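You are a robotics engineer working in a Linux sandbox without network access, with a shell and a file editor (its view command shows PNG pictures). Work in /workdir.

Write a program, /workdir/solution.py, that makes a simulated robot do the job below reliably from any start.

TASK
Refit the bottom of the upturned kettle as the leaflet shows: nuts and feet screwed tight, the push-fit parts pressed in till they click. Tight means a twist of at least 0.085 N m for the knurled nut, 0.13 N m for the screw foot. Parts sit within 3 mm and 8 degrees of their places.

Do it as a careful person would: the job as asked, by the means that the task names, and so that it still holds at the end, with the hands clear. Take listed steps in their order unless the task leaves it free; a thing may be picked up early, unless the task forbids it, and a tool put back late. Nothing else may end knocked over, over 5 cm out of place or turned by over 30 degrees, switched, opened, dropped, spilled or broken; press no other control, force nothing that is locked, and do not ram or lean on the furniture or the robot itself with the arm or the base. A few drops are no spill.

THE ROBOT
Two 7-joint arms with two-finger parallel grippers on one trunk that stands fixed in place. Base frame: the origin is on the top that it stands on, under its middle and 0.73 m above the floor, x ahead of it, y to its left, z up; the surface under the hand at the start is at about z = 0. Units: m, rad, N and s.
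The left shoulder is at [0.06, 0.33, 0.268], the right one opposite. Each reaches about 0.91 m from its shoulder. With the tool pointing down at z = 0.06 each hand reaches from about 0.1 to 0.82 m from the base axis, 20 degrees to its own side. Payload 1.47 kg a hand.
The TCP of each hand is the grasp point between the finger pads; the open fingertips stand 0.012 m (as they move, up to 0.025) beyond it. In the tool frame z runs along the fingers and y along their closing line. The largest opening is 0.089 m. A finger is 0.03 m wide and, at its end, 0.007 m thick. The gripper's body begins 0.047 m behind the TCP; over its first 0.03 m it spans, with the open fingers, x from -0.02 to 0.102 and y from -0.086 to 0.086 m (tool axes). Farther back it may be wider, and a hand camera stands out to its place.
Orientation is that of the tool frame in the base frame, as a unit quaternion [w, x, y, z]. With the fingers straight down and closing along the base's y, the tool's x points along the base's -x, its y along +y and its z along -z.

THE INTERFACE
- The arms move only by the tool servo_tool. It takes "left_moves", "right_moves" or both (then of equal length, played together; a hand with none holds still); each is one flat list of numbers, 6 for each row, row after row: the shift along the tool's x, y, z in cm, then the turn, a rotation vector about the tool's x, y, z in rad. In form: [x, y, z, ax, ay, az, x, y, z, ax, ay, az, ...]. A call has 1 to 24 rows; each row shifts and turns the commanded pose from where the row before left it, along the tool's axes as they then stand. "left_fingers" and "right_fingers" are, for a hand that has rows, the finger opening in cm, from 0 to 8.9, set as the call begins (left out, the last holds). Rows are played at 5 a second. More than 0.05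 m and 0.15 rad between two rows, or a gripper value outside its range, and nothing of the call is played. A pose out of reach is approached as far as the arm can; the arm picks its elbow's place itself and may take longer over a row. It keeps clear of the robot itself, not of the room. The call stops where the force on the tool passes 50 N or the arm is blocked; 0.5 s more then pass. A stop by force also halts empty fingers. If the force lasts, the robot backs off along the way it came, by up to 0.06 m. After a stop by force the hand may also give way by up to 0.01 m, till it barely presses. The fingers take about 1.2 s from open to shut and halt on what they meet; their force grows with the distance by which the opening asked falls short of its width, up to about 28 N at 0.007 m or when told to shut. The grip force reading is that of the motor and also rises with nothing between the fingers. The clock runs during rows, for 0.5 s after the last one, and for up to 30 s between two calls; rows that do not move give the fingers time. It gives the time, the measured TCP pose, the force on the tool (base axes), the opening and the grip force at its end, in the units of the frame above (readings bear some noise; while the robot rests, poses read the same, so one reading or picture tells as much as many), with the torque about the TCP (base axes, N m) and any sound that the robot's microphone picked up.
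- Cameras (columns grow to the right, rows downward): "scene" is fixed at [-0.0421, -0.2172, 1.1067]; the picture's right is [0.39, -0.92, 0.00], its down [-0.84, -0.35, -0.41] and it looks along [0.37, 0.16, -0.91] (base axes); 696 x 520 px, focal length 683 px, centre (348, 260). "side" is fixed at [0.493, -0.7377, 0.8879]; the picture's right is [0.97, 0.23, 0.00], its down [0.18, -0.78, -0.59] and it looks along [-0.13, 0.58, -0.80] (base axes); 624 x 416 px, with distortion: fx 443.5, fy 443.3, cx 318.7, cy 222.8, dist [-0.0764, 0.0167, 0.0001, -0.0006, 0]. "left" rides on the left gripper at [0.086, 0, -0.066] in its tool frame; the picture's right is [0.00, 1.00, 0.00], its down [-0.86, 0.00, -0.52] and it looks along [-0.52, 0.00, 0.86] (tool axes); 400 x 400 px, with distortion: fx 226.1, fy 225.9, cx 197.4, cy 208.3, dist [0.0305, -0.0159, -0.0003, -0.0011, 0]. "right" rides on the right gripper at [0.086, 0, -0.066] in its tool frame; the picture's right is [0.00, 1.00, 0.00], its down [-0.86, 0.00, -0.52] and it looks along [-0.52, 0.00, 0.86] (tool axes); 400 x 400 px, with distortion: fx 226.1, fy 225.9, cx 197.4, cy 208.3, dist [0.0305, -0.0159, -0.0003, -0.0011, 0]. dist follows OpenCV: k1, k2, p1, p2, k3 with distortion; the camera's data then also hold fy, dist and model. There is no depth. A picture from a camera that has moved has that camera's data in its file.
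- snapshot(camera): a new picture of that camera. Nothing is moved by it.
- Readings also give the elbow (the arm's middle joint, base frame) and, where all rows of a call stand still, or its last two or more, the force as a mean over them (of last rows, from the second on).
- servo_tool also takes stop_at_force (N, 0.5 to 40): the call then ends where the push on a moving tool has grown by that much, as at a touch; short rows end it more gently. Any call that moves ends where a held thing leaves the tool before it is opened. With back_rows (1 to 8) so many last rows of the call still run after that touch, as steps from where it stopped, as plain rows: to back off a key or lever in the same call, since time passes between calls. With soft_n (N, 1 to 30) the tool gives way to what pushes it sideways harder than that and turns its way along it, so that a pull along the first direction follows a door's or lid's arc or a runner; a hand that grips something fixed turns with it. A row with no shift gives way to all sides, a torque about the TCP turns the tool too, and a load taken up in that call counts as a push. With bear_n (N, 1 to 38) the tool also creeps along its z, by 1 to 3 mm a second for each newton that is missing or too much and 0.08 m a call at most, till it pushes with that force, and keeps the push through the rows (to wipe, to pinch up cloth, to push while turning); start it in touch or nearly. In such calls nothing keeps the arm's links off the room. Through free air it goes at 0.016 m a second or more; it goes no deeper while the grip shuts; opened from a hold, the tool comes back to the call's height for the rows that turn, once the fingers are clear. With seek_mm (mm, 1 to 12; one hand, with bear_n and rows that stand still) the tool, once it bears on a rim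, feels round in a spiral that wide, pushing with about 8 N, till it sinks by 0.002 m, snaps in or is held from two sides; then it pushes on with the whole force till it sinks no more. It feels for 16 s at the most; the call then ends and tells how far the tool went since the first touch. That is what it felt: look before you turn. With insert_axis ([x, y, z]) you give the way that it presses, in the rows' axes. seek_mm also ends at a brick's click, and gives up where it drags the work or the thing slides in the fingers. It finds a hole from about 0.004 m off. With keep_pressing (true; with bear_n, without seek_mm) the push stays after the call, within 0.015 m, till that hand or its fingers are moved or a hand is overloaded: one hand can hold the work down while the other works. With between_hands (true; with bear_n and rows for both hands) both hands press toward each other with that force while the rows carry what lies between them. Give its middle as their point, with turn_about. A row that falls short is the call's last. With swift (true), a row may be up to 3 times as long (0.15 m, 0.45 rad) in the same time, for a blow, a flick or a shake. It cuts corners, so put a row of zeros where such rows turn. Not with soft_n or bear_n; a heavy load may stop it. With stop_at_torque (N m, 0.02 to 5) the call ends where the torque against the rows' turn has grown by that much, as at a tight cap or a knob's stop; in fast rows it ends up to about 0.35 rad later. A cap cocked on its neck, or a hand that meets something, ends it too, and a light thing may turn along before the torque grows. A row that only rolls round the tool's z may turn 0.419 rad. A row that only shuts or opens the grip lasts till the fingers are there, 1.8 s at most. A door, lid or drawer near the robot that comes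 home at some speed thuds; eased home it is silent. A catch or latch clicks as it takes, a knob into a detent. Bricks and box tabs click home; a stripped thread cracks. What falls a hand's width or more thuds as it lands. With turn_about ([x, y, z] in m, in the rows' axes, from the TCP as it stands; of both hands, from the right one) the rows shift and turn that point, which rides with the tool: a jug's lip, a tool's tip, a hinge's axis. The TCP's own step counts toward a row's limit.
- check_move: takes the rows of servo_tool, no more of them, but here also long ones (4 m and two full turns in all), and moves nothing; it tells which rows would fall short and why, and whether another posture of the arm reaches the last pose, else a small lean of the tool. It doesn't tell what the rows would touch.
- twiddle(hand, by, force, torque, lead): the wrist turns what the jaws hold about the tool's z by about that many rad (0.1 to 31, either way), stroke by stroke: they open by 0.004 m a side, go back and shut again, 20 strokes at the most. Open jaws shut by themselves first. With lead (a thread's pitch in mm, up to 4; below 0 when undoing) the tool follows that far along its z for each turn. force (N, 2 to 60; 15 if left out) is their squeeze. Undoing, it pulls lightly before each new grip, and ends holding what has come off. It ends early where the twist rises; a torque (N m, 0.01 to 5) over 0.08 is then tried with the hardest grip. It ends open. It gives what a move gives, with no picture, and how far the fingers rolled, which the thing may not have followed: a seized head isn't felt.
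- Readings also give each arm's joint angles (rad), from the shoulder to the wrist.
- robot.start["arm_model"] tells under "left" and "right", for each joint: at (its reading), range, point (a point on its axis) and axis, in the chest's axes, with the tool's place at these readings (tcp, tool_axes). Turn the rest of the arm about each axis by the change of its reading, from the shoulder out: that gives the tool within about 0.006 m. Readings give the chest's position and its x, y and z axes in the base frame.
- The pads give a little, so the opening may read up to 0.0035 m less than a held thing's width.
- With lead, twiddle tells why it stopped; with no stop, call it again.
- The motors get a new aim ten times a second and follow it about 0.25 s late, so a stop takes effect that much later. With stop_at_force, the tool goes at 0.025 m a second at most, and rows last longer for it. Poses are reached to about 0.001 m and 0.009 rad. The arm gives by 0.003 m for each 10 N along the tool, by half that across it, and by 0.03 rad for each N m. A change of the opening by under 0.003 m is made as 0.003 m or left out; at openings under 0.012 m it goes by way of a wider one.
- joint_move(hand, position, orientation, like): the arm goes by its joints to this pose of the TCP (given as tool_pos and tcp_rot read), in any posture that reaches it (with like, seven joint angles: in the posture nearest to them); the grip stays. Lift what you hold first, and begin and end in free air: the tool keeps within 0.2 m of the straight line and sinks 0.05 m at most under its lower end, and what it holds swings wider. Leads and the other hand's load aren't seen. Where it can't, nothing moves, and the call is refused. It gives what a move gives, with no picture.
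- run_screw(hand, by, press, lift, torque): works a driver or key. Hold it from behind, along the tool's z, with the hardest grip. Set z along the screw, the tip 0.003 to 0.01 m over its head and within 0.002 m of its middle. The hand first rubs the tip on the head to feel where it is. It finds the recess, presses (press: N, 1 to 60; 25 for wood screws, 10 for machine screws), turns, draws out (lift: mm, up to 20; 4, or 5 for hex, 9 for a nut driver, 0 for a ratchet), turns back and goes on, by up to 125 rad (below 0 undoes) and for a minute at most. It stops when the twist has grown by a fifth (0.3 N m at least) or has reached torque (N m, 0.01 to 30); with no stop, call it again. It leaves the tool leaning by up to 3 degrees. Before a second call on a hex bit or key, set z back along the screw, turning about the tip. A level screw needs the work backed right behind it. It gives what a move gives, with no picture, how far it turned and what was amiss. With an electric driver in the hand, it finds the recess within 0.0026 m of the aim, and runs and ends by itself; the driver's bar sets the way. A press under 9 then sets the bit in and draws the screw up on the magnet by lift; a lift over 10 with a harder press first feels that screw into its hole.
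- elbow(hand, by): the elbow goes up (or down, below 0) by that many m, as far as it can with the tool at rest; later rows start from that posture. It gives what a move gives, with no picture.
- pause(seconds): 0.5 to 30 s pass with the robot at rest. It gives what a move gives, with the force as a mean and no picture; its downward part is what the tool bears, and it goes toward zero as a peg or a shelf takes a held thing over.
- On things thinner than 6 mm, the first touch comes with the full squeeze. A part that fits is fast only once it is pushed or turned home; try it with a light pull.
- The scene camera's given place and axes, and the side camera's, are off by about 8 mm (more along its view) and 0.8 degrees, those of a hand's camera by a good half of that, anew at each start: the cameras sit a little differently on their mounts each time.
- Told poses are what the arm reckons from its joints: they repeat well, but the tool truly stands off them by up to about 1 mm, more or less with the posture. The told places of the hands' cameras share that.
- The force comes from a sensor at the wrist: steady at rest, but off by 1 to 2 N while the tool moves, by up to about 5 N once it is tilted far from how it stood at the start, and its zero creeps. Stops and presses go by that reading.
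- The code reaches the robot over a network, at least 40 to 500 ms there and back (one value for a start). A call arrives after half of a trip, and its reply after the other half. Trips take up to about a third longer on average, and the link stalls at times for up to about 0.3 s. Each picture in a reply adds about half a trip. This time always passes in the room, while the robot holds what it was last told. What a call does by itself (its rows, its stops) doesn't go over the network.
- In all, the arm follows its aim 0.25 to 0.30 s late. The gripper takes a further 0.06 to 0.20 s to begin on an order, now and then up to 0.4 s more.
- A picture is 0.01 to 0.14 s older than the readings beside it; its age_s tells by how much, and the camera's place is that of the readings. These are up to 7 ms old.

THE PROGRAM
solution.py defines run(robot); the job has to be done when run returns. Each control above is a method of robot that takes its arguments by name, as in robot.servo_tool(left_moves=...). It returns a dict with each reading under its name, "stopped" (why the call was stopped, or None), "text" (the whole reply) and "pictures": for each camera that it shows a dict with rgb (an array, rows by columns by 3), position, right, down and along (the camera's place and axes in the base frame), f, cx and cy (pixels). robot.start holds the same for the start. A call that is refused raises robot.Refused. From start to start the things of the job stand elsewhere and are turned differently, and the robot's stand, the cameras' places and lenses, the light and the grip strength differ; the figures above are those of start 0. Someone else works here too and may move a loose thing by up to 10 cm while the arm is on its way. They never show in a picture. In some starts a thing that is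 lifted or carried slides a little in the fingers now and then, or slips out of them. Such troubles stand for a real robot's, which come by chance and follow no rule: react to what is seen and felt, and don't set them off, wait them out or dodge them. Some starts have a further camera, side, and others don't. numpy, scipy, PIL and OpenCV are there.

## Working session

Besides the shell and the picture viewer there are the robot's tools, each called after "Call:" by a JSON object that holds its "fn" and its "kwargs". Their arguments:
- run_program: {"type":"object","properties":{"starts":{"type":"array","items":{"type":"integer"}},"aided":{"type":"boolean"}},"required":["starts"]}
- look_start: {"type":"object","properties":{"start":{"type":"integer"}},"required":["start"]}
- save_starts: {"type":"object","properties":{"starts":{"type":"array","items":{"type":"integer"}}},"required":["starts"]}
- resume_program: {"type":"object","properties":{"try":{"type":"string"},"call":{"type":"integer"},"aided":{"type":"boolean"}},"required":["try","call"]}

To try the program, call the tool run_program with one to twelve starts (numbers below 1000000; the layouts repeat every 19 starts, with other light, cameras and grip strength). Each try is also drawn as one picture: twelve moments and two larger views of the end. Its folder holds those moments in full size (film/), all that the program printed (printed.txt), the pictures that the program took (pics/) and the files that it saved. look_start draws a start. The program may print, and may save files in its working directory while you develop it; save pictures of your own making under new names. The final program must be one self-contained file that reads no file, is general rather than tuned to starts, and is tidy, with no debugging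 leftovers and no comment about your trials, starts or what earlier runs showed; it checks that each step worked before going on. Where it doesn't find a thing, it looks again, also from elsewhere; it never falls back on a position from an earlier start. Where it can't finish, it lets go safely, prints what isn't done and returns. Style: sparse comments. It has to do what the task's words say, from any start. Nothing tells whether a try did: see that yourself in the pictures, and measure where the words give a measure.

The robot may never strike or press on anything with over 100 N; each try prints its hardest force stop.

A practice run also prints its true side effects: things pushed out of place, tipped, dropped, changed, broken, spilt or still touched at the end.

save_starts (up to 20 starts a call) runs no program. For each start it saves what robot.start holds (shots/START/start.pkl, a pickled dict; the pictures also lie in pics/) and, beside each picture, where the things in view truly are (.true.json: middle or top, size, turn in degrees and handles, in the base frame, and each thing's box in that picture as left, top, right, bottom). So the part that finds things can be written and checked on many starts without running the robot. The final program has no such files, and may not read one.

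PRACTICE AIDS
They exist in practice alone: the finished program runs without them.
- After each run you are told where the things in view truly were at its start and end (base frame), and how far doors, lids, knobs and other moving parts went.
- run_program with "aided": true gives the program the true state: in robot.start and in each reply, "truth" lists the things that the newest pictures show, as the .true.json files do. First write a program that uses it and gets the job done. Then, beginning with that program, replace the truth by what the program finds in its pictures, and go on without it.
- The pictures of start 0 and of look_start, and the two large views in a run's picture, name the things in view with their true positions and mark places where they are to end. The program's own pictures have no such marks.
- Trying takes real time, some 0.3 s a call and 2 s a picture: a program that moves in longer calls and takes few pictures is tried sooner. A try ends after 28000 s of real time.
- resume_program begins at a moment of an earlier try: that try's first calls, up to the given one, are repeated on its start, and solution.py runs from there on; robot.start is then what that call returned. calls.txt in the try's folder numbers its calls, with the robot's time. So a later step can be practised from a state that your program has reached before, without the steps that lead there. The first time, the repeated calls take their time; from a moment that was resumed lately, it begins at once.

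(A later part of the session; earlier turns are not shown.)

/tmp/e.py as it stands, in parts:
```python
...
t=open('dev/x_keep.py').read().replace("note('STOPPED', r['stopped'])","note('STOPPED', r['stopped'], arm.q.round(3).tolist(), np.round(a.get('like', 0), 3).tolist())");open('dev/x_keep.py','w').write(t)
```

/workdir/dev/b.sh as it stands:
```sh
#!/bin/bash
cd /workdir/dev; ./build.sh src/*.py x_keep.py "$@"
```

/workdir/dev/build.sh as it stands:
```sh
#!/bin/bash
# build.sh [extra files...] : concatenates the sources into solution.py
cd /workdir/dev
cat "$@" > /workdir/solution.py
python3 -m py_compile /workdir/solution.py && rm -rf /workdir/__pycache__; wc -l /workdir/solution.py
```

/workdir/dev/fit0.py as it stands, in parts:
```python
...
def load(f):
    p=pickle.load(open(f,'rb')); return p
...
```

Call:
{"fn": "resume_program", "kwargs": {"try": "055_start114", "call": 1006, "aided": true}}

```text
start 114: the program ran to its end; ended at 1803 s after 175 calls; force stops 0; side effects: none; picture: runs/057_start114/film.png
truly, at the start (base frame, m): thermal cut-out middle [0.341, 0.034, 0.007], turned 96.0 degrees; kettle control middle [0.505, 0.136, 0.015], turned -36.0 degrees; ceramic spacer middle [0.23, 0.23, 0.007], turned 144.0 degrees; ceramic spacer middle [0.296, -0.007, 0.007], turned 106.0 degrees; steam pipe middle [0.4, 0.036, 0.013], turned -5.0 degrees; coupler seal middle [0.18, -0.408, 0.006], turned -16.0 degrees; bottom cover middle [0.434, -0.388, 0.022], turned 106.0 degrees; knurled nut middle [0.601, -0.087, 0.006], turned -82.0 degrees; knurled nut middle [0.229, 0.173, 0.006], turned 2.0 degrees; red link middle [0.459, 0.261, 0.006], turned 6.0 degrees; blue link middle [0.329, 0.298, 0.006], turned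 57.0 degrees; pilot light middle [0.111, -0.103, 0.006], turned 177.0 degrees; switch arm middle [0.394, 0.155, 0.005], turned -126.0 degrees; switch paddle middle [0.14, 0.134, 0.006], turned 155.0 degrees; screw foot middle [0.442, 0.061, 0.007], turned 136.0 degrees; screw foot middle [0.546, -0.153, 0.007], turned -35.0 degrees
truly, at the end (base frame, m): kettle control middle [0.404, -0.12, 0.182], turned -90.0 degrees; bottom cover middle [0.404, -0.119, 0.177], turned -90.0 degrees; switch arm middle [0.404, -0.183, 0.167], turned -90.0 degrees; switch paddle middle [0.14, 0.134, 0.006], turned 155.0 degrees; screw foot middle [0.442, 0.061, 0.007], turned 136.0 degrees; screw foot middle [0.546, -0.153, 0.007], turned -35.0 degrees; screw foot middle [0.257, -0.121, 0.007], turned 26.0 degrees; vent cap middle [0.285, -0.068, 0.007], turned 108.0 degrees
Not done: screw foot, screw foot, screw foot, switch paddle, vent cap
sim 1803 real 247 cpu 50 seeks 0
```

```bash
cd /workdir && awk '/LEANED/{c++} c>=1' runs/057_start114/log.txt | grep -v "SURVEY\|real" | cut -c1-170 | head -50; grep -c TROUBLE runs/057_start114/log.txt; python3 - <<'EOF'
import pickle,glob
last=None
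for f in sorted(glob.glob('runs/057_start114/v*.pkl')):
    p=pickle.load(open(f,'rb'))
    c=[(t['centre'],t['tilt']) for t in p['truth'] if t['name']=='bottom cover']
    if c!=last: print(f[-8:-4],c);last=c
EOF
```

```text
 1610.0   66 LEANED
 1610.0   66 STEP bottom cover
 1620.1   71 scan []
 1628.6   75 scan []
 1635.3   79 scan [('screw foot', [257.0, -121.0, 7.0], 0.6)]
 1643.4   83 scan []
 1651.0   87 scan []
 1660.7   90 scan []
 1671.7   94 scan []
 1677.9   98 scan []
 1685.2  101 scan []
 1691.6  104 scan []
 1696.7  107 scan []
 1700.0  110 scan []
 1708.8  115 scan []
 1718.1  119 scan []
 1724.2  123 scan [('bottom cover', [486.0, -232.0, 57.0], 0.79)]
 1724.2  123 plan bottom cover right cost 1.36 0.0 lean 31 [0. 0. 1.] [ 486.1 -232.5   57.2] [ 0.46 -0.25  0.85]
 1729.4  126 scan [('bottom cover', [488.0, -232.0, 58.0], 0.75)]
 1729.4  126 plan bottom cover right cost 1.28 0.0 lean 32 [0. 0. 1.] [ 487.7 -232.2   57.8] [ 0.46 -0.26  0.85]
 1740.1  132 pick width 36.1 of 35.6 off [ 0.07  0.14 -0.37]
 1749.5  139 scan []
 1749.5  139 put [ 400. -400.   22.] drop 0.0 lean 0 0.01
 1759.1  146 plan bottom cover right cost 2.69 1.41 lean 0 final [ 400. -400.   22.] [0. 0. 1.]
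 1762.3  149 scan [('bottom cover', [401.0, -400.0, 22.0], 0.79)]
 1762.3  149 plan bottom cover right cost 2.69 1.41 lean 0 final [ 400.7 -400.4   22. ] [0. 0. 1.]
 1775.0  155 pick width 36.1 of 35.6 off [0.01 0.32 0.85]
 1786.0  162 in hand [ 0.58 -0.36  0.  ] [0.  0.1 2.6] 0.65
 1792.2  167 over [ 0.03 -0.45 18.2 ]
 1794.5  168 down [0.23 0.25 1.1 ] limit 7.0
 1795.5  169 laid [-0.27  0.15  1.1 ] 0
 1800.4  174 kettle [ 404.49 -119.88] -89.39 0.77
0
v001 [([0.536, -0.263, 0.028], 5)]
v009 [([0.42, -0.401, 0.072], 0)]
v010 [([0.421, -0.401, 0.022], 0)]
v012 [([0.42, -0.401, 0.022], 0)]
v013 [([0.488, -0.232, 0.058], 32)]
v031 [([0.401, -0.4, 0.072], 0)]
v032 [([0.401, -0.401, 0.022], 0)]
v033 [([0.401, -0.4, 0.022], 0)]
v034 [([0.404, -0.12, 0.236], 0)]
v035 [([0.404, -0.119, 0.177], 0)]
```

```bash
cd /workdir; cat /tmp/slips.py; python3 /tmp/slips.py '0[345][0-9]_*' 2>&1 | cut -c1-200 | tail -70
```

```text
import glob,re,sys
for f in sorted(glob.glob('/workdir/runs/%s/log.txt'%sys.argv[1])):
    L=open(f).read().split('\n')
    C=open(f.replace('log.txt','calls_dev.txt')).read().split('\n')
    for i,l in enumerate(L):
        if 'slipped' in l:
            n=int(l.split()[1])
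            k=[j for j,c in enumerate(C) if c and int(c.split()[1])<=n][-1]
            ket=[x for x in L[:i] if ' kettle [' in x or 'LENS' in x][-1]
            pk=[x for x in L[:i] if ' plan ' in x][-1]
            nx=[x for x in L[i:] if ' plan ' in x][:1]
            g=lambda x:re.search(r'(\[[^\]]*\] \[[^\]]*\])$',x).group(1)
            print(f.split('/')[-2], l[22:-12], '| from',re.sub(' +',' ',g(pk)),'| to',nx and re.sub(' +',' ',g(nx[0])),'| ket',re.search(r'\[[^\]]*\]',ket).group(0))
            print('      ',' ; '.join(re.sub(' +',' ',c[13:c.index(' g ')]) for c in C[k-2:k+1]))
033_start1 he blue link | from [379.7 338.5 6. ] [0. 1. 0.] | to [399.7 319.1 11.5] [ 0. 0. -1.] | ket [454.83 -69.85]
       servo l p [393.6 330.2 31.6] w 14.1 ; pause l p [393.5 330.2 31.6] w 14.1 ; servo l p [393.4 330.5 81.2] w 0.0
034_start8 he pilot light | from [617.6 127.4 6. ] [0. 1. 0.] | to [463.9 280.5 11.2] [0. 0. 1.] | ket [343.34 -16.07]
       pause l p [617.6 127.1 28.3] w 24.1 ; servo l p [617.1 127.9 78.2] w 24.1 ; joint l p [566.3 78.5 92.9] w 0.0
035_start2 he switch arm | from [380. 339.8 5. ] [0. 1. 0.] | to [417.9 260.3 5. ] [ 0. -1. 0.] | ket [405.93 -18.8 ]
       pause l p [387.6 329. 23.6] w 72.1 ; servo l p [387.9 329. 74.6] w 72.1 ; joint l p [454.1 270.4 128.1] w 40.0
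035_start4 he pilot light | from [286.5 321.7 6. ] [0. 1. 0.] | to [ 572. -133.1 6. ] [0. 1. 0.] | ket [405.37 -18.93]
       pause r p [283.7 322.9 29.7] w 11.5 ; servo r p [282.1 322.5 78.7] w 11.5 ; joint r p [516.3 -48.8 359.4] w 0.0
035_start9 he bottom cover | from [ 491. -340.5 22. ] [0. 0. 1.] | to [ 509.9 -284.2 22. ] [0. 0. 1.] | ket [403.91 -18.59]
       pause r p [ 491.2 -340.3 61.5] w 34.7 ; servo r p [ 490. -340.2 111. ] w 34.7 ; joint r p [ 511.1 -287.6 166.4] w 0.0
039_start69 he coupler seal | from [ 520.3 -339.9 5.4] [0. 0. 1.] | to [268.9 69.1 15.5] [0. 1. 0.] | ket [455.98 -68.63]
       pause r p [455.9 -68.7 247.2] w 24.8 ; joint r p [452.4 -84.2 319.1] w 24.1 ; joint r p [ 500.6 -400.4 77.3] w 19.9
040_start76 he coupler seal | from [ 179.9 -407.5 5.3] [0. 0. 1.] | to [ 178.9 -406.8 5.3] [0. 0. 1.] | ket [ 406.07 -118.16]
       servo r p [ 182.9 -409. 30.9] w 20.5 ; pause r p [ 182.9 -409. 31.2] w 20.8 ; servo r p [ 183.1 -408.8 72.8] w 20.5
040_start78 he blue link | from [275.1 67.5 6. ] [0. 1. 0.] | to [248.5 -26.3 11.5] [0. 0. 1.] | ket [405.35 -20.53]
       servo r p [283.8 80.5 81.4] w 13.9 ; joint r p [284.3 79.3 120.6] w 13.9 ; joint r p [240.7 44.9 78.7] w 0.0
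040_start79 he red link | from [462.5 271.1 6. ] [0. 1. 0.] | to [619.6 -27.9 6. ] [0. 1. 0.] | ket [452.48 -69.79]
       pause l p [473.6 259.7 31.4] w 14.0 ; servo l p [474.1 259.6 82.2] w 14.0 ; joint l p [536.5 187.6 309.9] w 0.0
040_start80 he screw foot | from [436.7 257.8 7.3] [0. 0. 1.] | to [] | ket [403.22 -18.58]
       servo l p [351.1 -44.9 221.4] w 24.8 ; servo l p [351.4 -45.1 223.4] w 0.0 ; servo l p [351.7 -44.9 223.4] w 0.0
040_start83 he bottom cover | from [ 473.3 -343. 22. ] [0. 0. 1.] | to [ 472.8 -382.1 22. ] [0. 0. 1.] | ket [ 404.76 -119.38]
       pause r p [ 473.5 -342.6 60.3] w 34.8 ; servo r p [ 473.1 -343.6 111.5] w 34.8 ; joint r p [ 440.7 -369.2 259.2] w 0.0
040_start84 he pilot light | from [617.6 126.9 6. ] [0. 1. 0.] | to [638.7 248. 6. ] [0. 1. 0.] | ket [343.45 -16.8 ]
       pause l p [620.3 124.1 29.5] w 11.5 ; servo l p [620.5 123.9 80.2] w 11.5 ; joint l p [556.7 321.1 116.7] w 0.0
040_start84 he switch paddle | from [506.1 226.8 5.8] [0. 0. 1.] | to [427.8 135.6 5.8] [0. 0. 1.] | ket [343.11 -18.55]
       pause l p [505.9 226.9 27.6] w 19.9 ; servo l p [505.9 227.8 78.3] w 19.9 ; joint l p [469.9 78.1 230.2] w 0.0
040_start84 he switch paddle | from [427.6 134.9 5.8] [ 0. 0. -1.] | to [382.6 97.7 10. ] [0. 1. 0.] | ket [343.11 -18.55]
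       servo l p [444.2 142.4 79.7] w 19.9 ; joint l p [430.9 110.7 147.6] w 19.6 ; joint l p [431.1 110.9 147.1] w 0.0
040_start89 he red link | from [442.1 172.1 6. ] [0. 1. 0.] | to [429. 164.1 11.5] [ 0. 0. -1.] | ket [454.67 -70.55]
       pause r p [426.3 165.9 32. ] w 14.1 ; servo r p [427.5 165.3 80.8] w 14.1 ; joint r p [436.8 162. 93.5] w 0.0
040_start89 he red link | from [430.1 162.5 11.5] [ 0. 0. -1.] | to [456. 197.1 6. ] [0. 1. 0.] | ket [454.67 -70.55]
       pause r p [420.5 178.4 31.3] w 12.0 ; servo r p [419.7 177.3 80.6] w 12.0 ; joint r p [420.5 164.6 118.9] w 0.0
040_start89 he bottom cover | from [ 538.5 -401.5 22. ] [0. 0. 1.] | to [] | ket [454.94 -68.75]
       pause r p [ 538.5 -401.1 62. ] w 35.9 ; servo r p [ 538. -400.9 111.1] w 35.9 ; joint r p [ 504. -237. 289.2] w 6.1
041_start104 le the switch paddle | from [ 171.4 -104.5 5.8] [0. 0. 1.] | to [166.7 55.2 6.8] [0. 0. 1.] | ket [-1.96 -3.21 -5.11]
       servo l p [ 178.1 -113.7 31.8] w 20.1 ; pause l p [ 178.1 -113.7 31.8] w 20.1 ; servo l p [ 178.6 -112.6 80.8] w 20.1
041_start104 he bottom cover | from [ 491.1 -341.9 22. ] [0. 0. 1.] | to [ 439.8 -293.2 22. ] [0. 0. 1.] | ket [405.94 -18.5 ]
       pause r p [ 490.6 -341.9 61.3] w 34.7 ; servo r p [ 491.5 -342.2 111.4] w 34.7 ; joint r p [ 466.8 -297.4 238.6] w 0.0
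041_start107 le the vent cap | from [ 488.4 -258.1 6.8] [0. 0. 1.] | to [ 334.5 -196.1 7. ] [0. 0. 1.] | ket [ 3.05 -1.68 -0.17]
       servo r p [ 501.7 -258.7 30.2] w 15.6 ; pause r p [ 501.7 -258.7 30.2] w 15.6 ; servo r p [ 502.1 -257.5 81.7] w 0.0
041_start107 he screw foot | from [ 356.6 -359.9 7.3] [0. 0. 1.] | to [ 221. -208.5 7.3] [0. 0. 1.] | ket [456.17 -67.98]
       servo r p [508.1 -96.7 221.4] w 24.8 ; servo r p [508.1 -96.6 222.4] w 24.8 ; servo r p [508.9 -96.4 223.1] w 0.0
041_start109 he kettle control | from [ 500.3 -339.7 14.6] [0. 0. 1.] | to [ 542.3 -331.3 14.6] [0. 0. 1.] | ket [404.96 -68.76]
       servo r p [ 500.5 -339.4 40.3] w 21.5 ; pause r p [ 500.4 -339.4 40.3] w 21.5 ; servo r p [ 499.8 -339.6 91.3] w 21.8
041_start110 he knurled nut | from [288.2 217.9 7. ] [0. 1. 0.] | to [ 425.6 -510.7 5.3] [0. 0. 1.] | ket [455.09 -70.07]
       pause l p [285.7 203.3 29.8] w 12.9 ; servo l p [285.9 203.3 78.7] w 12.9 ; joint l p [278.5 79. 120.6] w 0.0
055_start114 he bottom cover | from [ 434. -387.8 22. ] [0. 0. 1.] | to [] | ket [ 404.34 -119.63]
       pause r p [ 434. -388. 61.1] w 35.0 ; servo r p [ 434.1 -387.6 111.5] w 35.0 ; joint r p [ 486.7 -263.9 303.9] w 0.0
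055_start120 he vent cap | from [479.7 180. 6.8] [0. 0. 1.] | to [500.4 130.6 6.8] [0. 0. 1.] | ket [454.26 -68.29]
       servo l p [478.9 180.5 32.2] w 15.6 ; pause l p [478.9 180.5 32.2] w 15.6 ; servo l p [479.6 179.7 82.4] w 15.6
055_start120 he vent cap | from [502.7 129.5 6.8] [ 0. 0. -1.] | to [522.4 200.8 6.8] [0. 0. 1.] | ket [454.26 -68.29]
       servo l p [505.8 142.5 29.1] w 15.6 ; pause l p [505.8 142.5 29.1] w 15.6 ; servo l p [506.4 143.5 79. ] w 15.6
055_start123 he kettle control | from [593.4 2.1 14.6] [0. 0. 1.] | to [ 395.2 -180.8 14. ] [-1. 0. 0.] | ket [402.65 -20.29]
       servo l p [593.3 1.7 40.9] w 21.9 ; pause l p [593.3 1.7 40.9] w 21.9 ; servo l p [593.6 2.1 91.1] w 21.9
056_start114 he bottom cover | from [ 400.4 -400.5 22. ] [0. 0. 1.] | to [ 405.8 -400.9 22. ] [0. 0. 1.] | ket [ 404.05 -120.12]
       servo r p [ 400.4 -400.8 61.4] w 35.0 ; pause r p [ 400.4 -400.8 61.4] w 35.0 ; servo r p [ 400.4 -401. 111.2] w 1.9
```

```bash
cd /workdir && dev/b.sh && cp /tmp/k[1-5].py /tmp/c[4-6].py dev/tools/ && wc -l solution.py && cat dev/x_keep.py | tail -30
```

```text
2474 /workdir/solution.py
2474 solution.py


import pickle, time, zlib
T0 = time.time(); DEVB = [None]; LOG = []
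def note(*a):
    b = DEVB[0]
    line = '%7.1f %4d ' % (b.reply['time_s'], getattr(b, 'calls', 0)) if b else ''
    line += ' '.join(str(x) for x in a).replace('np.float64', '').replace('np.float32', '')
    LOG.append(line); open('log.txt', 'a').write(line + '\n')
def watch(b): DEVB[0] = b; pickle.dump(b.robot.start['arm_model'], open('model.pkl', 'wb'))
def called(b, control, a):
    b.calls = getattr(b, 'calls', 0) + 1
    r = b.reply; h = a.get('hand') or ('left' if 'left_moves' in a else 'right' if 'right_moves' in a else getattr(b, 'lasthand', 'left')); b.lasthand = h
    arm = b.arms[h == 'right']
    open('calls_dev.txt', 'a').write('%7.1f %4d %s %s p %s w %.1f g %.1f F %s M %s %s | %s | %s\n' % (r['time_s'], b.calls, control[:5], h[0], (arm.pose[:3, 3] * 1000).round(1), r[h + '_gripper_width'] * 1000, r[h + '_gripper_force'], arm.force, arm.torque,
        {k: (len(v) // 6 if k.endswith('moves') else round(v, 2)) for k, v in a.items() if k not in ('hand', 'position', 'orientation', 'like')}, r['stopped'], r.get('heard')))
    if r.get('heard') and 'snap' not in str(r['heard']): note('HEARD', r['heard'])
    if r['stopped'] and 'stop_at_force' not in a and 'stop_at_torque' not in a: note('STOPPED', r['stopped'], arm.q.round(3).tolist(), np.round(a.get('like', 0), 3).tolist())
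def keep(b, arm, reply, tag=''):
    b.n = getattr(b, 'n', 0) + 1; b.calls = getattr(b, 'calls', 0) + 1
    d = dict(reply['pictures'][arm.name]); d['state'] = {k: v for k, v in b.reply.items() if k not in ('pictures', 'text', 'truth')}
    d['truth'] = reply.get('truth'); d['hand'] = arm.name; d['lens'] = arm.lens
    d['scene'] = dict(kettle=b.kettle, leaflet=b.leaflet, walls=b.walls, room=b.room, lens={a.name: a.lens for a in b.arms}, fitted=len(b.fitted), parking=[a.parking for a in b.arms],
                      loose=[(t.kind.name, t.pose, t.trust) for t in b.loose], bare=b.bare, held=arm.held and (arm.held.kind.name, arm.held.pose, arm.held.width))
    pickle.dump(d, open('v%03d.pkl' % b.n, 'wb'))
    note('[v%03d %s real %.0f cpu %.0f]' % (b.n, arm.name, time.time() - T0, time.process_time()))
def report(b):
    print('sim %.0f real %.0f cpu %.0f' % (b.reply['time_s'], time.time() - T0, time.process_time()), 'seeks', sum('SEEK' in l for l in LOG))
    for l in [l for l in LOG if 'TROUBLE' in l or 'HEARD' in l][:4]: print(l[:90])
```

Call:
{"fn": "run_program", "kwargs": {"starts": [126,127,128,129,130,131,132,133,134,135,136,137], "aided": true}}

```text
start 126: the program ran to its end; ended at 1997 s after 1265 calls; force stops 0; side effects: none; picture: runs/058_start126/film.png
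truly, at the start (base frame, m): thermal cut-out middle [0.315, -0.139, 0.007], turned -117.0 degrees; kettle control middle [0.508, 0.16, 0.015], turned 108.0 degrees; ceramic spacer middle [0.334, -0.197, 0.007], turned -112.0 degrees; ceramic spacer middle [0.655, -0.045, 0.007], turned -161.0 degrees; steam pipe middle [0.527, 0.226, 0.013], turned 148.0 degrees; coupler seal middle [0.506, -0.307, 0.006], turned -95.0 degrees; bottom cover middle [0.631, -0.155, 0.022], turned -92.0 degrees; knurled nut middle [0.474, 0.041, 0.006], turned -73.0 degrees; knurled nut middle [0.211, -0.055, 0.006], turned -60.0 degrees; red link middle [0.172, -0.184, 0.006], turned -133.0 degrees; blue link middle [0.273, 0.054, 0.006], turned -58.0 degrees; pilot light middle [0.384, 0.053, 0.006], turned -69.0 degrees; switch arm middle [0.435, 0.275, 0.005], turned -57.0 degrees; switch paddle middle [0.296, -0.233, 0.006], turned 171.0 degrees; screw foot middle [0.252, -0.316, 0.007], turned 10.0 degrees; screw foot middle [0.285, -0.03, 0.007], turned -112.0 degrees
truly, at the end (base frame, m): thermal cut-out middle [0.455, -0.068, 0.161], turned -134.0 degrees; kettle control middle [0.455, -0.069, 0.182], turned 90.0 degrees; ceramic spacer middle [0.49, -0.068, 0.161], turned -115.0 degrees; ceramic spacer middle [0.421, -0.068, 0.161], turned -117.0 degrees; steam pipe middle [0.434, -0.099, 0.167], turned 124.0 degrees; coupler seal middle [0.455, -0.069, 0.178], turned -130.0 degrees; bottom cover middle [0.455, -0.068, 0.177], turned -90.0 degrees; knurled nut middle [0.49, -0.068, 0.177], turned -56.0 degrees; red link middle [0.44, -0.038, 0.166], turned -89.0 degrees; blue link middle [0.47, -0.038, 0.166], turned -89.0 degrees; pilot light middle [0.476, -0.099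, 0.166], turned -160.0 degrees; switch arm middle [0.455, -0.132, 0.167], turned -90.0 degrees; switch paddle middle [0.455, -0.158, 0.179], turned 1.0 degrees; screw foot middle [0.508, -0.099, 0.197], turned -12.0 degrees; screw foot middle [0.402, -0.099, 0.197], turned -115.0 degrees; screw foot middle [0.455, -0.007, 0.197], turned 169.0 degrees
All parts are fitted.
sim 1997 real 2511 cpu 198 seeks 3

start 127: the program ran to its end; ended at 2526 s after 1302 calls; force stops 0; side effects: none; picture: runs/058_start127/film.png
truly, at the start (base frame, m): thermal cut-out middle [0.43, 0.288, 0.007], turned -137.0 degrees; kettle control middle [0.533, 0.172, 0.015], turned 103.0 degrees; ceramic spacer middle [0.671, -0.12, 0.007], turned -24.0 degrees; ceramic spacer middle [0.167, 0.035, 0.007], turned -172.0 degrees; steam pipe middle [0.16, 0.094, 0.013], turned -103.0 degrees; coupler seal middle [0.307, -0.163, 0.006], turned 180.0 degrees; bottom cover middle [0.539, -0.401, 0.022], turned 53.0 degrees; knurled nut middle [0.547, 0.038, 0.006], turned 89.0 degrees; knurled nut middle [0.493, 0.098, 0.006], turned 47.0 degrees; red link middle [0.442, 0.173, 0.006], turned -68.0 degrees; blue link middle [0.253, 0.221, 0.006], turned 128.0 degrees; pilot light middle [0.646, -0.057, 0.006], turned 71.0 degrees; switch arm middle [0.359, -0.233, 0.005], turned -24.0 degrees; switch paddle middle [0.462, 0.051, 0.006], turned 1.0 degrees; screw foot middle [0.125, -0.174, 0.007], turned 177.0 degrees; screw foot middle [0.185, -0.294, 0.007], turned 85.0 degrees
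truly, at the end (base frame, m): thermal cut-out middle [0.455, -0.07, 0.161], turned 177.0 degrees; kettle control middle [0.455, -0.07, 0.182], turned 89.0 degrees; coupler seal middle [0.456, -0.071, 0.177], turned -95.0 degrees; bottom cover middle [0.455, -0.07, 0.177], turned -91.0 degrees; red link middle [0.44, -0.04, 0.166], turned 90.0 degrees; blue link middle [0.47, -0.04, 0.166], turned 90.0 degrees; pilot light middle [0.476, -0.102, 0.166], turned -78.0 degrees; switch arm middle [0.455, -0.134, 0.167], turned -90.0 degrees; switch paddle middle [0.455, -0.16, 0.179], turned 0.0 degrees; screw foot middle [0.508, -0.101, 0.197], turned -162.0 degrees; screw foot middle [0.402, -0.1, 0.197], turned -162.0 degrees; screw foot middle [0.455, -0.009, 0.197], turned 17.0 degrees; vent cap middle [0.426, -0.102, 0.193], turned -23.0 degrees
All parts are fitted.
sim 2526 real 2931 cpu 246 seeks 0

start 128: the program ran to its end; ended at 2185 s after 1350 calls; force stops 0; side effects: none; picture: runs/058_start128/film.png
truly, at the start (base frame, m): thermal cut-out middle [0.542, 0.242, 0.007], turned 29.0 degrees; kettle control middle [0.415, 0.12, 0.015], turned 57.0 degrees; ceramic spacer middle [0.548, -0.078, 0.007], turned -73.0 degrees; ceramic spacer middle [0.6, -0.188, 0.007], turned -110.0 degrees; steam pipe middle [0.345, 0.166, 0.013], turned -102.0 degrees; coupler seal middle [0.214, -0.042, 0.006], turned -25.0 degrees; bottom cover middle [0.283, -0.444, 0.022], turned 151.0 degrees; knurled nut middle [0.451, 0.272, 0.006], turned -164.0 degrees; knurled nut middle [0.343, 0.315, 0.006], turned 43.0 degrees; red link middle [0.514, 0.121, 0.006], turned -45.0 degrees; blue link middle [0.228, 0.367, 0.006], turned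 13.0 degrees; pilot light middle [0.401, 0.056, 0.006], turned -38.0 degrees; switch arm middle [0.392, -0.277, 0.005], turned -32.0 degrees; switch paddle middle [0.191, 0.034, 0.006], turned 159.0 degrees; screw foot middle [0.262, -0.102, 0.007], turned -175.0 degrees; screw foot middle [0.529, -0.032, 0.007], turned 27.0 degrees
truly, at the end (base frame, m): thermal cut-out middle [0.405, -0.068, 0.161], turned -25.0 degrees; kettle control middle [0.405, -0.068, 0.182], turned 89.0 degrees; ceramic spacer middle [0.44, -0.068, 0.161], turned -95.0 degrees; ceramic spacer middle [0.37, -0.068, 0.161], turned -114.0 degrees; steam pipe middle [0.384, -0.099, 0.167], turned -117.0 degrees; coupler seal middle [0.405, -0.067, 0.177], turned 5.0 degrees; bottom cover middle [0.405, -0.069, 0.177], turned -90.0 degrees; knurled nut middle [0.44, -0.068, 0.177], turned -178.0 degrees; knurled nut middle [0.37, -0.068, 0.177], turned 18.0 degrees; blue link middle [0.42, -0.038, 0.166], turned 90.0 degrees; switch arm middle [0.405, -0.132, 0.167], turned -90.0 degrees; switch paddle middle [0.405, -0.158, 0.179], turned 180.0 degrees; screw foot middle [0.458, -0.099, 0.197], turned -151.0 degrees; screw foot middle [0.405, -0.007, 0.197], turned -127.0 degrees; screw foot middle [0.352, -0.098, 0.197], turned 28.0 degrees; vent cap middle [0.377, -0.102, 0.193], turned 100.0 degrees
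All parts are fitted.
sim 2185 real 2704 cpu 241 seeks 1
  211.8  123 TROUBLE the fingers did not close on the thermal cut-out
 2085.1 1272 HEARD thud
 2085.1 1272 TROUBLE stopped (left hand): the held thing left the tool; the commanded pose
 2085.1 1272 TROUBLE the switch paddle slipped out

start 129: the program ran to its end; ended at 1893 s after 1255 calls; force stops 0; side effects: none; picture: runs/058_start129/film.png
truly, at the start (base frame, m): thermal cut-out middle [0.542, 0.269, 0.007], turned 100.0 degrees; kettle control middle [0.489, 0.092, 0.015], turned 110.0 degrees; ceramic spacer middle [0.354, 0.355, 0.007], turned -163.0 degrees; ceramic spacer middle [0.589, -0.178, 0.007], turned -105.0 degrees; steam pipe middle [0.386, 0.386, 0.013], turned -156.0 degrees; coupler seal middle [0.203, -0.276, 0.006], turned -75.0 degrees; bottom cover middle [0.477, -0.369, 0.022], turned 62.0 degrees; knurled nut middle [0.573, -0.097, 0.006], turned -89.0 degrees; knurled nut middle [0.304, 0.253, 0.006], turned 142.0 degrees; red link middle [0.227, 0.019, 0.006], turned 4.0 degrees; blue link middle [0.556, 0.159, 0.006], turned 111.0 degrees; pilot light middle [0.311, -0.1, 0.006], turned -20.0 degrees; switch arm middle [0.152, 0.075, 0.005], turned -148.0 degrees; switch paddle middle [0.566, 0.064, 0.006], turned -126.0 degrees; screw foot middle [0.259, -0.278, 0.007], turned -152.0 degrees; screw foot middle [0.633, -0.198, 0.007], turned -107.0 degrees
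truly, at the end (base frame, m): thermal cut-out middle [0.455, -0.069, 0.161], turned 54.0 degrees; kettle control middle [0.455, -0.068, 0.182], turned 89.0 degrees; ceramic spacer middle [0.421, -0.068, 0.161], turned 168.0 degrees; ceramic spacer middle [0.49, -0.069, 0.161], turned -84.0 degrees; steam pipe middle [0.434, -0.099, 0.167], turned 113.0 degrees; coupler seal middle [0.456, -0.069, 0.177], turned -55.0 degrees; bottom cover middle [0.455, -0.068, 0.177], turned -90.0 degrees; knurled nut middle [0.49, -0.069, 0.177], turned 90.0 degrees; red link middle [0.44, -0.038, 0.166], turned 90.0 degrees; blue link middle [0.47, -0.039, 0.166], turned -89.0 degrees; pilot light middle [0.476, -0.099, 0.166], turned 49.0 degrees; switch arm middle [0.455, -0.132, 0.167], turned -89.0 degrees; switch paddle middle [0.455, -0.158, 0.179], turned -90.0 degrees; screw foot middle [0.508, -0.099, 0.197], turned -127.0 degrees; screw foot middle [0.402, -0.098, 0.197], turned -109.0 degrees; screw foot middle [0.456, -0.007, 0.197], turned -94.0 degrees
All parts are fitted.
sim 1892 real 2421 cpu 201 seeks 0

start 130: the program ran to its end; ended at 2288 s after 1426 calls; force stops 0; side effects: none; picture: runs/058_start130/film.png
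truly, at the start (base frame, m): thermal cut-out middle [0.633, -0.035, 0.007], turned -3.0 degrees; kettle control middle [0.51, 0.181, 0.015], turned 2.0 degrees; ceramic spacer middle [0.601, -0.204, 0.007], turned 136.0 degrees; ceramic spacer middle [0.337, 0.384, 0.007], turned 79.0 degrees; steam pipe middle [0.241, 0.124, 0.013], turned -115.0 degrees; coupler seal middle [0.204, -0.326, 0.006], turned -67.0 degrees; bottom cover middle [0.5, -0.36, 0.022], turned 19.0 degrees; knurled nut middle [0.586, 0.009, 0.006], turned 171.0 degrees; knurled nut middle [0.442, 0.187, 0.006], turned -133.0 degrees; red link middle [0.316, -0.137, 0.006], turned -67.0 degrees; blue link middle [0.177, 0.035, 0.006], turned 32.0 degrees; pilot light middle [0.215, -0.072, 0.006], turned 96.0 degrees; switch arm middle [0.524, 0.079, 0.005], turned 49.0 degrees; switch paddle middle [0.294, -0.08, 0.006], turned -143.0 degrees; screw foot middle [0.319, 0.036, 0.007], turned -34.0 degrees; screw foot middle [0.291, -0.039, 0.007], turned 7.0 degrees
truly, at the end (base frame, m): thermal cut-out middle [0.453, -0.071, 0.161], turned -7.0 degrees; kettle control middle [0.454, -0.07, 0.182], turned -89.0 degrees; ceramic spacer middle [0.419, -0.071, 0.161], turned 113.0 degrees; steam pipe middle [0.433, -0.101, 0.167], turned 156.0 degrees; coupler seal middle [0.454, -0.07, 0.177], turned -113.0 degrees; bottom cover middle [0.453, -0.07, 0.177], turned -90.0 degrees; knurled nut middle [0.419, -0.071, 0.177], turned 160.0 degrees; knurled nut middle [0.489, -0.07, 0.177], turned -168.0 degrees; red link middle [0.438, -0.04, 0.166], turned 91.0 degrees; blue link middle [0.468, -0.04, 0.166], turned -89.0 degrees; pilot light middle [0.476, -0.101, 0.166], turned 32.0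 degrees; switch arm middle [0.454, -0.134, 0.167], turned -89.0 degrees; switch paddle middle [0.455, -0.16, 0.179], turned 180.0 degrees; screw foot middle [0.401, -0.101, 0.197], turned 87.0 degrees; screw foot middle [0.507, -0.1, 0.197], turned -33.0 degrees; screw foot middle [0.453, -0.009, 0.197], turned -132.0 degrees
All parts are fitted.
sim 2288 real 3166 cpu 192 seeks 9
 2214.6 1369 TROUBLE the vent cap does not go onto its seat

start 131: the program ran to its end; ended at 2165 s after 1413 calls; force stops 0; side effects: none; picture: runs/058_start131/film.png
truly, at the start (base frame, m): thermal cut-out middle [0.334, 0.282, 0.007], turned 59.0 degrees; kettle control middle [0.48, 0.2, 0.015], turned -73.0 degrees; ceramic spacer middle [0.279, -0.011, 0.007], turned 40.0 degrees; ceramic spacer middle [0.37, 0.075, 0.007], turned -6.0 degrees; steam pipe middle [0.406, 0.111, 0.013], turned -140.0 degrees; coupler seal middle [0.186, 0.031, 0.006], turned -148.0 degrees; bottom cover middle [0.565, -0.362, 0.022], turned -110.0 degrees; knurled nut middle [0.234, 0.14, 0.006], turned -69.0 degrees; knurled nut middle [0.47, 0.04, 0.006], turned 95.0 degrees; red link middle [0.238, -0.055, 0.006], turned -29.0 degrees; blue link middle [0.33, 0.081, 0.011], turned -164.0 degrees; pilot light middle [0.524, -0.032, 0.006], turned 10.0 degrees; switch arm middle [0.241, 0.067, 0.005], turned -83.0 degrees; switch paddle middle [0.172, -0.33, 0.006], turned 84.0 degrees; screw foot middle [0.28, -0.323, 0.007], turned 15.0 degrees; screw foot middle [0.333, -0.378, 0.007], turned 116.0 degrees
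truly, at the end (base frame, m): thermal cut-out middle [0.406, -0.118, 0.161], turned 43.0 degrees; kettle control middle [0.405, -0.118, 0.182], turned -90.0 degrees; ceramic spacer middle [0.441, -0.118, 0.161], turned 7.0 degrees; ceramic spacer middle [0.37, -0.118, 0.161], turned -52.0 degrees; steam pipe middle [0.385, -0.149, 0.167], turned -170.0 degrees; coupler seal middle [0.406, -0.118, 0.177], turned -44.0 degrees; bottom cover middle [0.406, -0.118, 0.177], turned -90.0 degrees; knurled nut middle [0.44, -0.118, 0.178], turned 15.0 degrees; red link middle [0.39, -0.088, 0.166], turned -90.0 degrees; blue link middle [0.42, -0.088, 0.166], turned -90.0 degrees; pilot light middle [0.426, -0.15, 0.166], turned 84.0 degrees; switch arm middle [0.405, -0.182, 0.167], turned -90.0 degrees; switch paddle middle [0.406, -0.208, 0.179], turned 179.0 degrees; screw foot middle [0.353, -0.149, 0.197], turned 19.0 degrees; screw foot middle [0.458, -0.149, 0.197], turned 78.0 degrees; screw foot middle [0.405, -0.057, 0.197], turned 101.0 degrees
All parts are fitted.
sim 2165 real 2749 cpu 276 seeks 1
  355.5  213 TROUBLE the fingers did not close on the blue link

start 132: the program ran to its end; ended at 2232 s after 1357 calls; force stops 0; side effects: none; picture: runs/058_start132/film.png
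truly, at the start (base frame, m): thermal cut-out middle [0.406, 0.147, 0.007], turned 56.0 degrees; kettle control middle [0.392, 0.22, 0.015], turned -77.0 degrees; ceramic spacer middle [0.082, -0.04, 0.007], turned -27.0 degrees; ceramic spacer middle [0.446, 0.288, 0.007], turned 104.0 degrees; steam pipe middle [0.474, 0.234, 0.013], turned -63.0 degrees; coupler seal middle [0.148, -0.107, 0.006], turned 155.0 degrees; bottom cover middle [0.462, -0.34, 0.022], turned 4.0 degrees; knurled nut middle [0.203, 0.267, 0.006], turned 80.0 degrees; knurled nut middle [0.398, 0.068, 0.006], turned -70.0 degrees; red link middle [0.312, 0.291, 0.006], turned 41.0 degrees; blue link middle [0.271, 0.401, 0.006], turned -22.0 degrees; pilot light middle [0.22, 0.028, 0.006], turned 120.0 degrees; switch arm middle [0.508, -0.071, 0.005], turned -123.0 degrees; switch paddle middle [0.209, -0.171, 0.006], turned 30.0 degrees; screw foot middle [0.307, -0.417, 0.007], turned 1.0 degrees; screw foot middle [0.247, -0.264, 0.007], turned 55.0 degrees
truly, at the end (base frame, m): kettle control middle [0.355, -0.068, 0.182], turned -88.0 degrees; ceramic spacer middle [0.32, -0.069, 0.161], turned -51.0 degrees; ceramic spacer middle [0.389, -0.068, 0.161], turned 44.0 degrees; steam pipe middle [0.334, -0.1, 0.167], turned -108.0 degrees; coupler seal middle [0.355, -0.069, 0.177], turned 94.0 degrees; bottom cover middle [0.354, -0.068, 0.177], turned -90.0 degrees; knurled nut middle [0.319, -0.069, 0.177], turned 50.0 degrees; red link middle [0.339, -0.039, 0.166], turned 91.0 degrees; blue link middle [0.369, -0.038, 0.166], turned -88.0 degrees; pilot light middle [0.377, -0.099, 0.166], turned -4.0 degrees; switch arm middle [0.355, -0.133, 0.167], turned -89.0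 degrees; switch paddle middle [0.356, -0.159, 0.179], turned 1.0 degrees; screw foot middle [0.354, -0.008, 0.197], turned 39.0 degrees; screw foot middle [0.302, -0.1, 0.197], turned -5.0 degrees; screw foot middle [0.408, -0.098, 0.197], turned 80.0 degrees; vent cap middle [0.327, -0.101, 0.193], turned -133.0 degrees
All parts are fitted.
sim 2232 real 2837 cpu 294 seeks 3
 1798.3 1156 TROUBLE the fingers did not close on the screw foot

start 133: the program ran to its end; ended at 2374 s after 1352 calls; force stops 0; side effects: none; picture: runs/058_start133/film.png
truly, at the start (base frame, m): thermal cut-out middle [0.341, 0.034, 0.007], turned 96.0 degrees; kettle control middle [0.505, 0.136, 0.015], turned -36.0 degrees; ceramic spacer middle [0.23, 0.23, 0.007], turned 144.0 degrees; ceramic spacer middle [0.296, -0.007, 0.007], turned 106.0 degrees; steam pipe middle [0.4, 0.036, 0.013], turned -5.0 degrees; coupler seal middle [0.18, -0.408, 0.006], turned -16.0 degrees; bottom cover middle [0.434, -0.388, 0.022], turned 106.0 degrees; knurled nut middle [0.601, -0.087, 0.006], turned -82.0 degrees; knurled nut middle [0.229, 0.173, 0.006], turned 2.0 degrees; red link middle [0.459, 0.261, 0.006], turned 6.0 degrees; blue link middle [0.329, 0.298, 0.006], turned 57.0 degrees; pilot light middle [0.111, -0.103, 0.006], turned 177.0 degrees; switch arm middle [0.394, 0.155, 0.005], turned -126.0 degrees; switch paddle middle [0.14, 0.134, 0.006], turned 155.0 degrees; screw foot middle [0.442, 0.061, 0.007], turned 136.0 degrees; screw foot middle [0.546, -0.153, 0.007], turned -35.0 degrees
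truly, at the end (base frame, m): kettle control middle [0.406, -0.119, 0.182], turned -91.0 degrees; ceramic spacer middle [0.372, -0.119, 0.161], turned 93.0 degrees; coupler seal middle [0.407, -0.119, 0.177], turned 113.0 degrees; bottom cover middle [0.406, -0.12, 0.177], turned -91.0 degrees; knurled nut middle [0.372, -0.119, 0.177], turned 10.0 degrees; red link middle [0.392, -0.089, 0.166], turned -92.0 degrees; pilot light middle [0.427, -0.151, 0.166], turned 35.0 degrees; switch arm middle [0.405, -0.184, 0.167], turned -91.0 degrees; switch paddle middle [0.404, -0.21, 0.179], turned 89.0 degrees; screw foot middle [0.408, -0.059, 0.197], turned 117.0 degrees; screw foot middle [0.353, -0.149, 0.197], turned -60.0 degrees; screw foot middle [0.459, -0.151, 0.197], turned 32.0 degrees; vent cap middle [0.377, -0.152, 0.193], turned 167.0 degrees
All parts are fitted.
sim 2374 real 2942 cpu 260 seeks 2
  328.0  178 TROUBLE stopped (left hand): the held thing left the tool; the commanded pose
  328.0  178 TROUBLE the blue link slipped out
  527.4  294 HEARD thud
  527.4  294 TROUBLE stopped (left hand): the held thing left the tool; the commanded pose

start 134: the program ran to its end; ended at 2390 s after 1399 calls; force stops 0; side effects: none; picture: runs/058_start134/film.png
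truly, at the start (base frame, m): thermal cut-out middle [0.329, 0.056, 0.007], turned -116.0 degrees; kettle control middle [0.235, -0.04, 0.015], turned 13.0 degrees; ceramic spacer middle [0.345, -0.171, 0.007], turned 134.0 degrees; ceramic spacer middle [0.584, 0.151, 0.007], turned 122.0 degrees; steam pipe middle [0.45, 0.311, 0.013], turned 107.0 degrees; coupler seal middle [0.447, -0.314, 0.006], turned 5.0 degrees; bottom cover middle [0.587, -0.366, 0.022], turned 95.0 degrees; knurled nut middle [0.225, 0.189, 0.006], turned 165.0 degrees; knurled nut middle [0.573, 0.031, 0.006], turned -173.0 degrees; red link middle [0.498, 0.327, 0.006], turned 116.0 degrees; blue link middle [0.514, 0.128, 0.006], turned -5.0 degrees; pilot light middle [0.488, 0.217, 0.006], turned -3.0 degrees; switch arm middle [0.198, -0.188, 0.005], turned 157.0 degrees; switch paddle middle [0.275, 0.187, 0.006], turned 45.0 degrees; screw foot middle [0.287, -0.154, 0.007], turned 42.0 degrees; screw foot middle [0.39, -0.247, 0.007], turned 59.0 degrees
truly, at the end (base frame, m): thermal cut-out middle [0.454, -0.07, 0.161], turned -118.0 degrees; kettle control middle [0.454, -0.069, 0.182], turned 89.0 degrees; ceramic spacer middle [0.489, -0.069, 0.161], turned 134.0 degrees; ceramic spacer middle [0.42, -0.07, 0.161], turned 98.0 degrees; steam pipe middle [0.434, -0.1, 0.167], turned 65.0 degrees; coupler seal middle [0.455, -0.069, 0.178], turned 103.0 degrees; bottom cover middle [0.454, -0.069, 0.177], turned -90.0 degrees; knurled nut middle [0.419, -0.07, 0.177], turned 94.0 degrees; knurled nut middle [0.489, -0.07, 0.177], turned -169.0 degrees; red link middle [0.439, -0.04, 0.166], turned 90.0 degrees; pilot light middle [0.475, -0.101, 0.166], turned -83.0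 degrees; switch arm middle [0.454, -0.134, 0.167], turned -90.0 degrees; switch paddle middle [0.454, -0.16, 0.179], turned 0.0 degrees; screw foot middle [0.507, -0.1, 0.197], turned 38.0 degrees; screw foot middle [0.401, -0.1, 0.197], turned 70.0 degrees; screw foot middle [0.454, -0.009, 0.197], turned -36.0 degrees
All parts are fitted.
sim 2390 real 2878 cpu 245 seeks 3
  342.2  184 HEARD thud
  342.2  184 TROUBLE stopped (left hand): the held thing left the tool; the commanded pose
  342.2  184 TROUBLE the blue link slipped out
  590.2  322 HEARD thud

start 135: the program ran to its end; ended at 1903 s after 1259 calls; force stops 0; side effects: none; picture: runs/058_start135/film.png
truly, at the start (base frame, m): thermal cut-out middle [0.217, 0.266, 0.007], turned 150.0 degrees; kettle control middle [0.479, 0.293, 0.015], turned 39.0 degrees; ceramic spacer middle [0.405, 0.133, 0.007], turned 15.0 degrees; ceramic spacer middle [0.271, 0.006, 0.007], turned 71.0 degrees; steam pipe middle [0.471, 0.116, 0.013], turned 29.0 degrees; coupler seal middle [0.253, -0.189, 0.006], turned -175.0 degrees; bottom cover middle [0.393, -0.265, 0.022], turned -86.0 degrees; knurled nut middle [0.522, 0.128, 0.006], turned 44.0 degrees; knurled nut middle [0.38, 0.236, 0.006], turned 44.0 degrees; red link middle [0.355, 0.386, 0.006], turned 26.0 degrees; blue link middle [0.275, 0.068, 0.006], turned 147.0 degrees; pilot light middle [0.071, 0.033, 0.006], turned 21.0 degrees; switch arm middle [0.243, -0.054, 0.005], turned -145.0 degrees; switch paddle middle [0.175, 0.015, 0.006], turned -14.0 degrees; screw foot middle [0.608, 0.022, 0.007], turned 53.0 degrees; screw foot middle [0.539, -0.046, 0.007], turned -172.0 degrees
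truly, at the end (base frame, m): thermal cut-out middle [0.407, -0.02, 0.161], turned 100.0 degrees; kettle control middle [0.407, -0.02, 0.182], turned -91.0 degrees; ceramic spacer middle [0.372, -0.019, 0.161], turned 57.0 degrees; ceramic spacer middle [0.442, -0.021, 0.161], turned -67.0 degrees; steam pipe middle [0.386, -0.051, 0.167], turned 6.0 degrees; coupler seal middle [0.407, -0.02, 0.177], turned 119.0 degrees; bottom cover middle [0.407, -0.02, 0.177], turned -92.0 degrees; knurled nut middle [0.372, -0.019, 0.177], turned 66.0 degrees; red link middle [0.393, 0.01, 0.166], turned 90.0 degrees; blue link middle [0.423, 0.009, 0.166], turned -91.0 degrees; switch arm middle [0.406, -0.084, 0.167], turned -90.0 degrees; switch paddle middle [0.405, -0.11, 0.179], turned -1.0 degrees; screw foot middle [0.459, -0.052, 0.197], turned 27.0 degrees; screw foot middle [0.353, -0.049, 0.197], turned -42.0 degrees; screw foot middle [0.408, 0.041, 0.197], turned -75.0 degrees; vent cap middle [0.378, -0.052, 0.193], turned -81.0 degrees
All parts are fitted.
sim 1903 real 2459 cpu 198 seeks 2

start 136: the program did not end by itself; ended at 54 s after 29 calls; force stops 0; side effects: none; picture: runs/058_start136/film.png
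truly, at the start (base frame, m): thermal cut-out middle [0.522, 0.213, 0.007], turned 71.0 degrees; kettle control middle [0.549, 0.282, 0.015], turned 79.0 degrees; ceramic spacer middle [0.448, 0.106, 0.007], turned -97.0 degrees; ceramic spacer middle [0.553, 0.076, 0.007], turned 43.0 degrees; steam pipe middle [0.534, 0.373, 0.013], turned 126.0 degrees; coupler seal middle [0.389, -0.241, 0.006], turned -116.0 degrees; bottom cover middle [0.437, -0.38, 0.022], turned 88.0 degrees; knurled nut middle [0.265, -0.01, 0.006], turned 35.0 degrees; knurled nut middle [0.401, 0.051, 0.006], turned 171.0 degrees; red link middle [0.462, 0.272, 0.006], turned 45.0 degrees; blue link middle [0.382, -0.234, 0.017], turned 155.0 degrees; pilot light middle [0.291, 0.096, 0.006], turned -36.0 degrees; switch arm middle [0.233, 0.13, 0.005], turned 68.0 degrees; switch paddle middle [0.663, -0.119, 0.006], turned 146.0 degrees; screw foot middle [0.584, -0.033, 0.007], turned 75.0 degrees; screw foot middle [0.278, -0.179, 0.007], turned -154.0 degrees
truly, at the end (base frame, m): thermal cut-out middle [0.522, 0.213, 0.007], turned 71.0 degrees; kettle control middle [0.549, 0.282, 0.015], turned 79.0 degrees; ceramic spacer middle [0.448, 0.106, 0.007], turned -97.0 degrees; ceramic spacer middle [0.553, 0.076, 0.007], turned 43.0 degrees; steam pipe middle [0.534, 0.373, 0.013], turned 126.0 degrees; coupler seal middle [0.389, -0.241, 0.006], turned -116.0 degrees; bottom cover middle [0.437, -0.38, 0.022], turned 88.0 degrees; knurled nut middle [0.265, -0.01, 0.006], turned 35.0 degrees; knurled nut middle [0.401, 0.051, 0.006], turned 171.0 degrees; red link middle [0.462, 0.272, 0.006], turned 45.0 degrees; blue link middle [0.382, -0.234, 0.017], turned 155.0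 degrees; pilot light middle [0.291, 0.096, 0.006], turned -36.0 degrees; switch arm middle [0.233, 0.13, 0.005], turned 68.0 degrees; switch paddle middle [0.663, -0.119, 0.006], turned 146.0 degrees; screw foot middle [0.584, -0.033, 0.007], turned 75.0 degrees; screw foot middle [0.278, -0.179, 0.007], turned -154.0 degrees

start 137: the program ran to its end; ended at 2450 s after 1447 calls; force stops 0; side effects: none; picture: runs/058_start137/film.png
truly, at the start (base frame, m): thermal cut-out middle [0.446, 0.204, 0.007], turned -171.0 degrees; kettle control middle [0.419, 0.126, 0.015], turned -50.0 degrees; ceramic spacer middle [0.524, -0.021, 0.007], turned 177.0 degrees; ceramic spacer middle [0.535, 0.104, 0.007], turned 134.0 degrees; steam pipe middle [0.207, 0.123, 0.013], turned -18.0 degrees; coupler seal middle [0.396, -0.196, 0.006], turned -23.0 degrees; bottom cover middle [0.635, -0.245, 0.022], turned 6.0 degrees; knurled nut middle [0.272, 0.028, 0.006], turned -108.0 degrees; knurled nut middle [0.237, 0.02, 0.006], turned -137.0 degrees; red link middle [0.501, 0.334, 0.006], turned 60.0 degrees; blue link middle [0.253, 0.093, 0.006], turned -121.0 degrees; pilot light middle [0.285, 0.322, 0.006], turned 161.0 degrees; switch arm middle [0.52, -0.209, 0.005], turned 93.0 degrees; switch paddle middle [0.185, 0.009, 0.006], turned -2.0 degrees; screw foot middle [0.29, -0.184, 0.007], turned 2.0 degrees; screw foot middle [0.244, -0.092, 0.007], turned -69.0 degrees
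truly, at the end (base frame, m): thermal cut-out middle [0.404, -0.019, 0.161], turned 161.0 degrees; kettle control middle [0.404, -0.018, 0.182], turned -90.0 degrees; ceramic spacer middle [0.369, -0.019, 0.161], turned 86.0 degrees; ceramic spacer middle [0.439, -0.019, 0.161], turned 125.0 degrees; steam pipe middle [0.383, -0.049, 0.167], turned -34.0 degrees; coupler seal middle [0.405, -0.017, 0.177], turned -50.0 degrees; bottom cover middle [0.404, -0.017, 0.177], turned -90.0 degrees; knurled nut middle [0.439, -0.019, 0.177], turned -113.0 degrees; knurled nut middle [0.369, -0.019, 0.177], turned -108.0 degrees; red link middle [0.389, 0.011, 0.166], turned -89.0 degrees; blue link middle [0.419, 0.011, 0.166], turned -90.0 degrees; pilot light middle [0.426, -0.05, 0.166], turned -26.0 degrees; switch arm middle [0.404, -0.083, 0.167], turned -90.0 degrees; switch paddle middle [0.404, -0.109, 0.179], turned -1.0 degrees; screw foot middle [0.404, 0.042, 0.197], turned 10.0 degrees; screw foot middle [0.351, -0.049, 0.197], turned -62.0 degrees
All parts are fitted.
sim 2450 real 3216 cpu 234 seeks 6
 1589.0  962 HEARD thud
 1589.0  962 TROUBLE stopped (right hand): the held thing left the tool; the commanded pos
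 1589.0  962 TROUBLE the switch arm slipped out
 2378.1 1395 TROUBLE the vent cap does not go onto its seat
```

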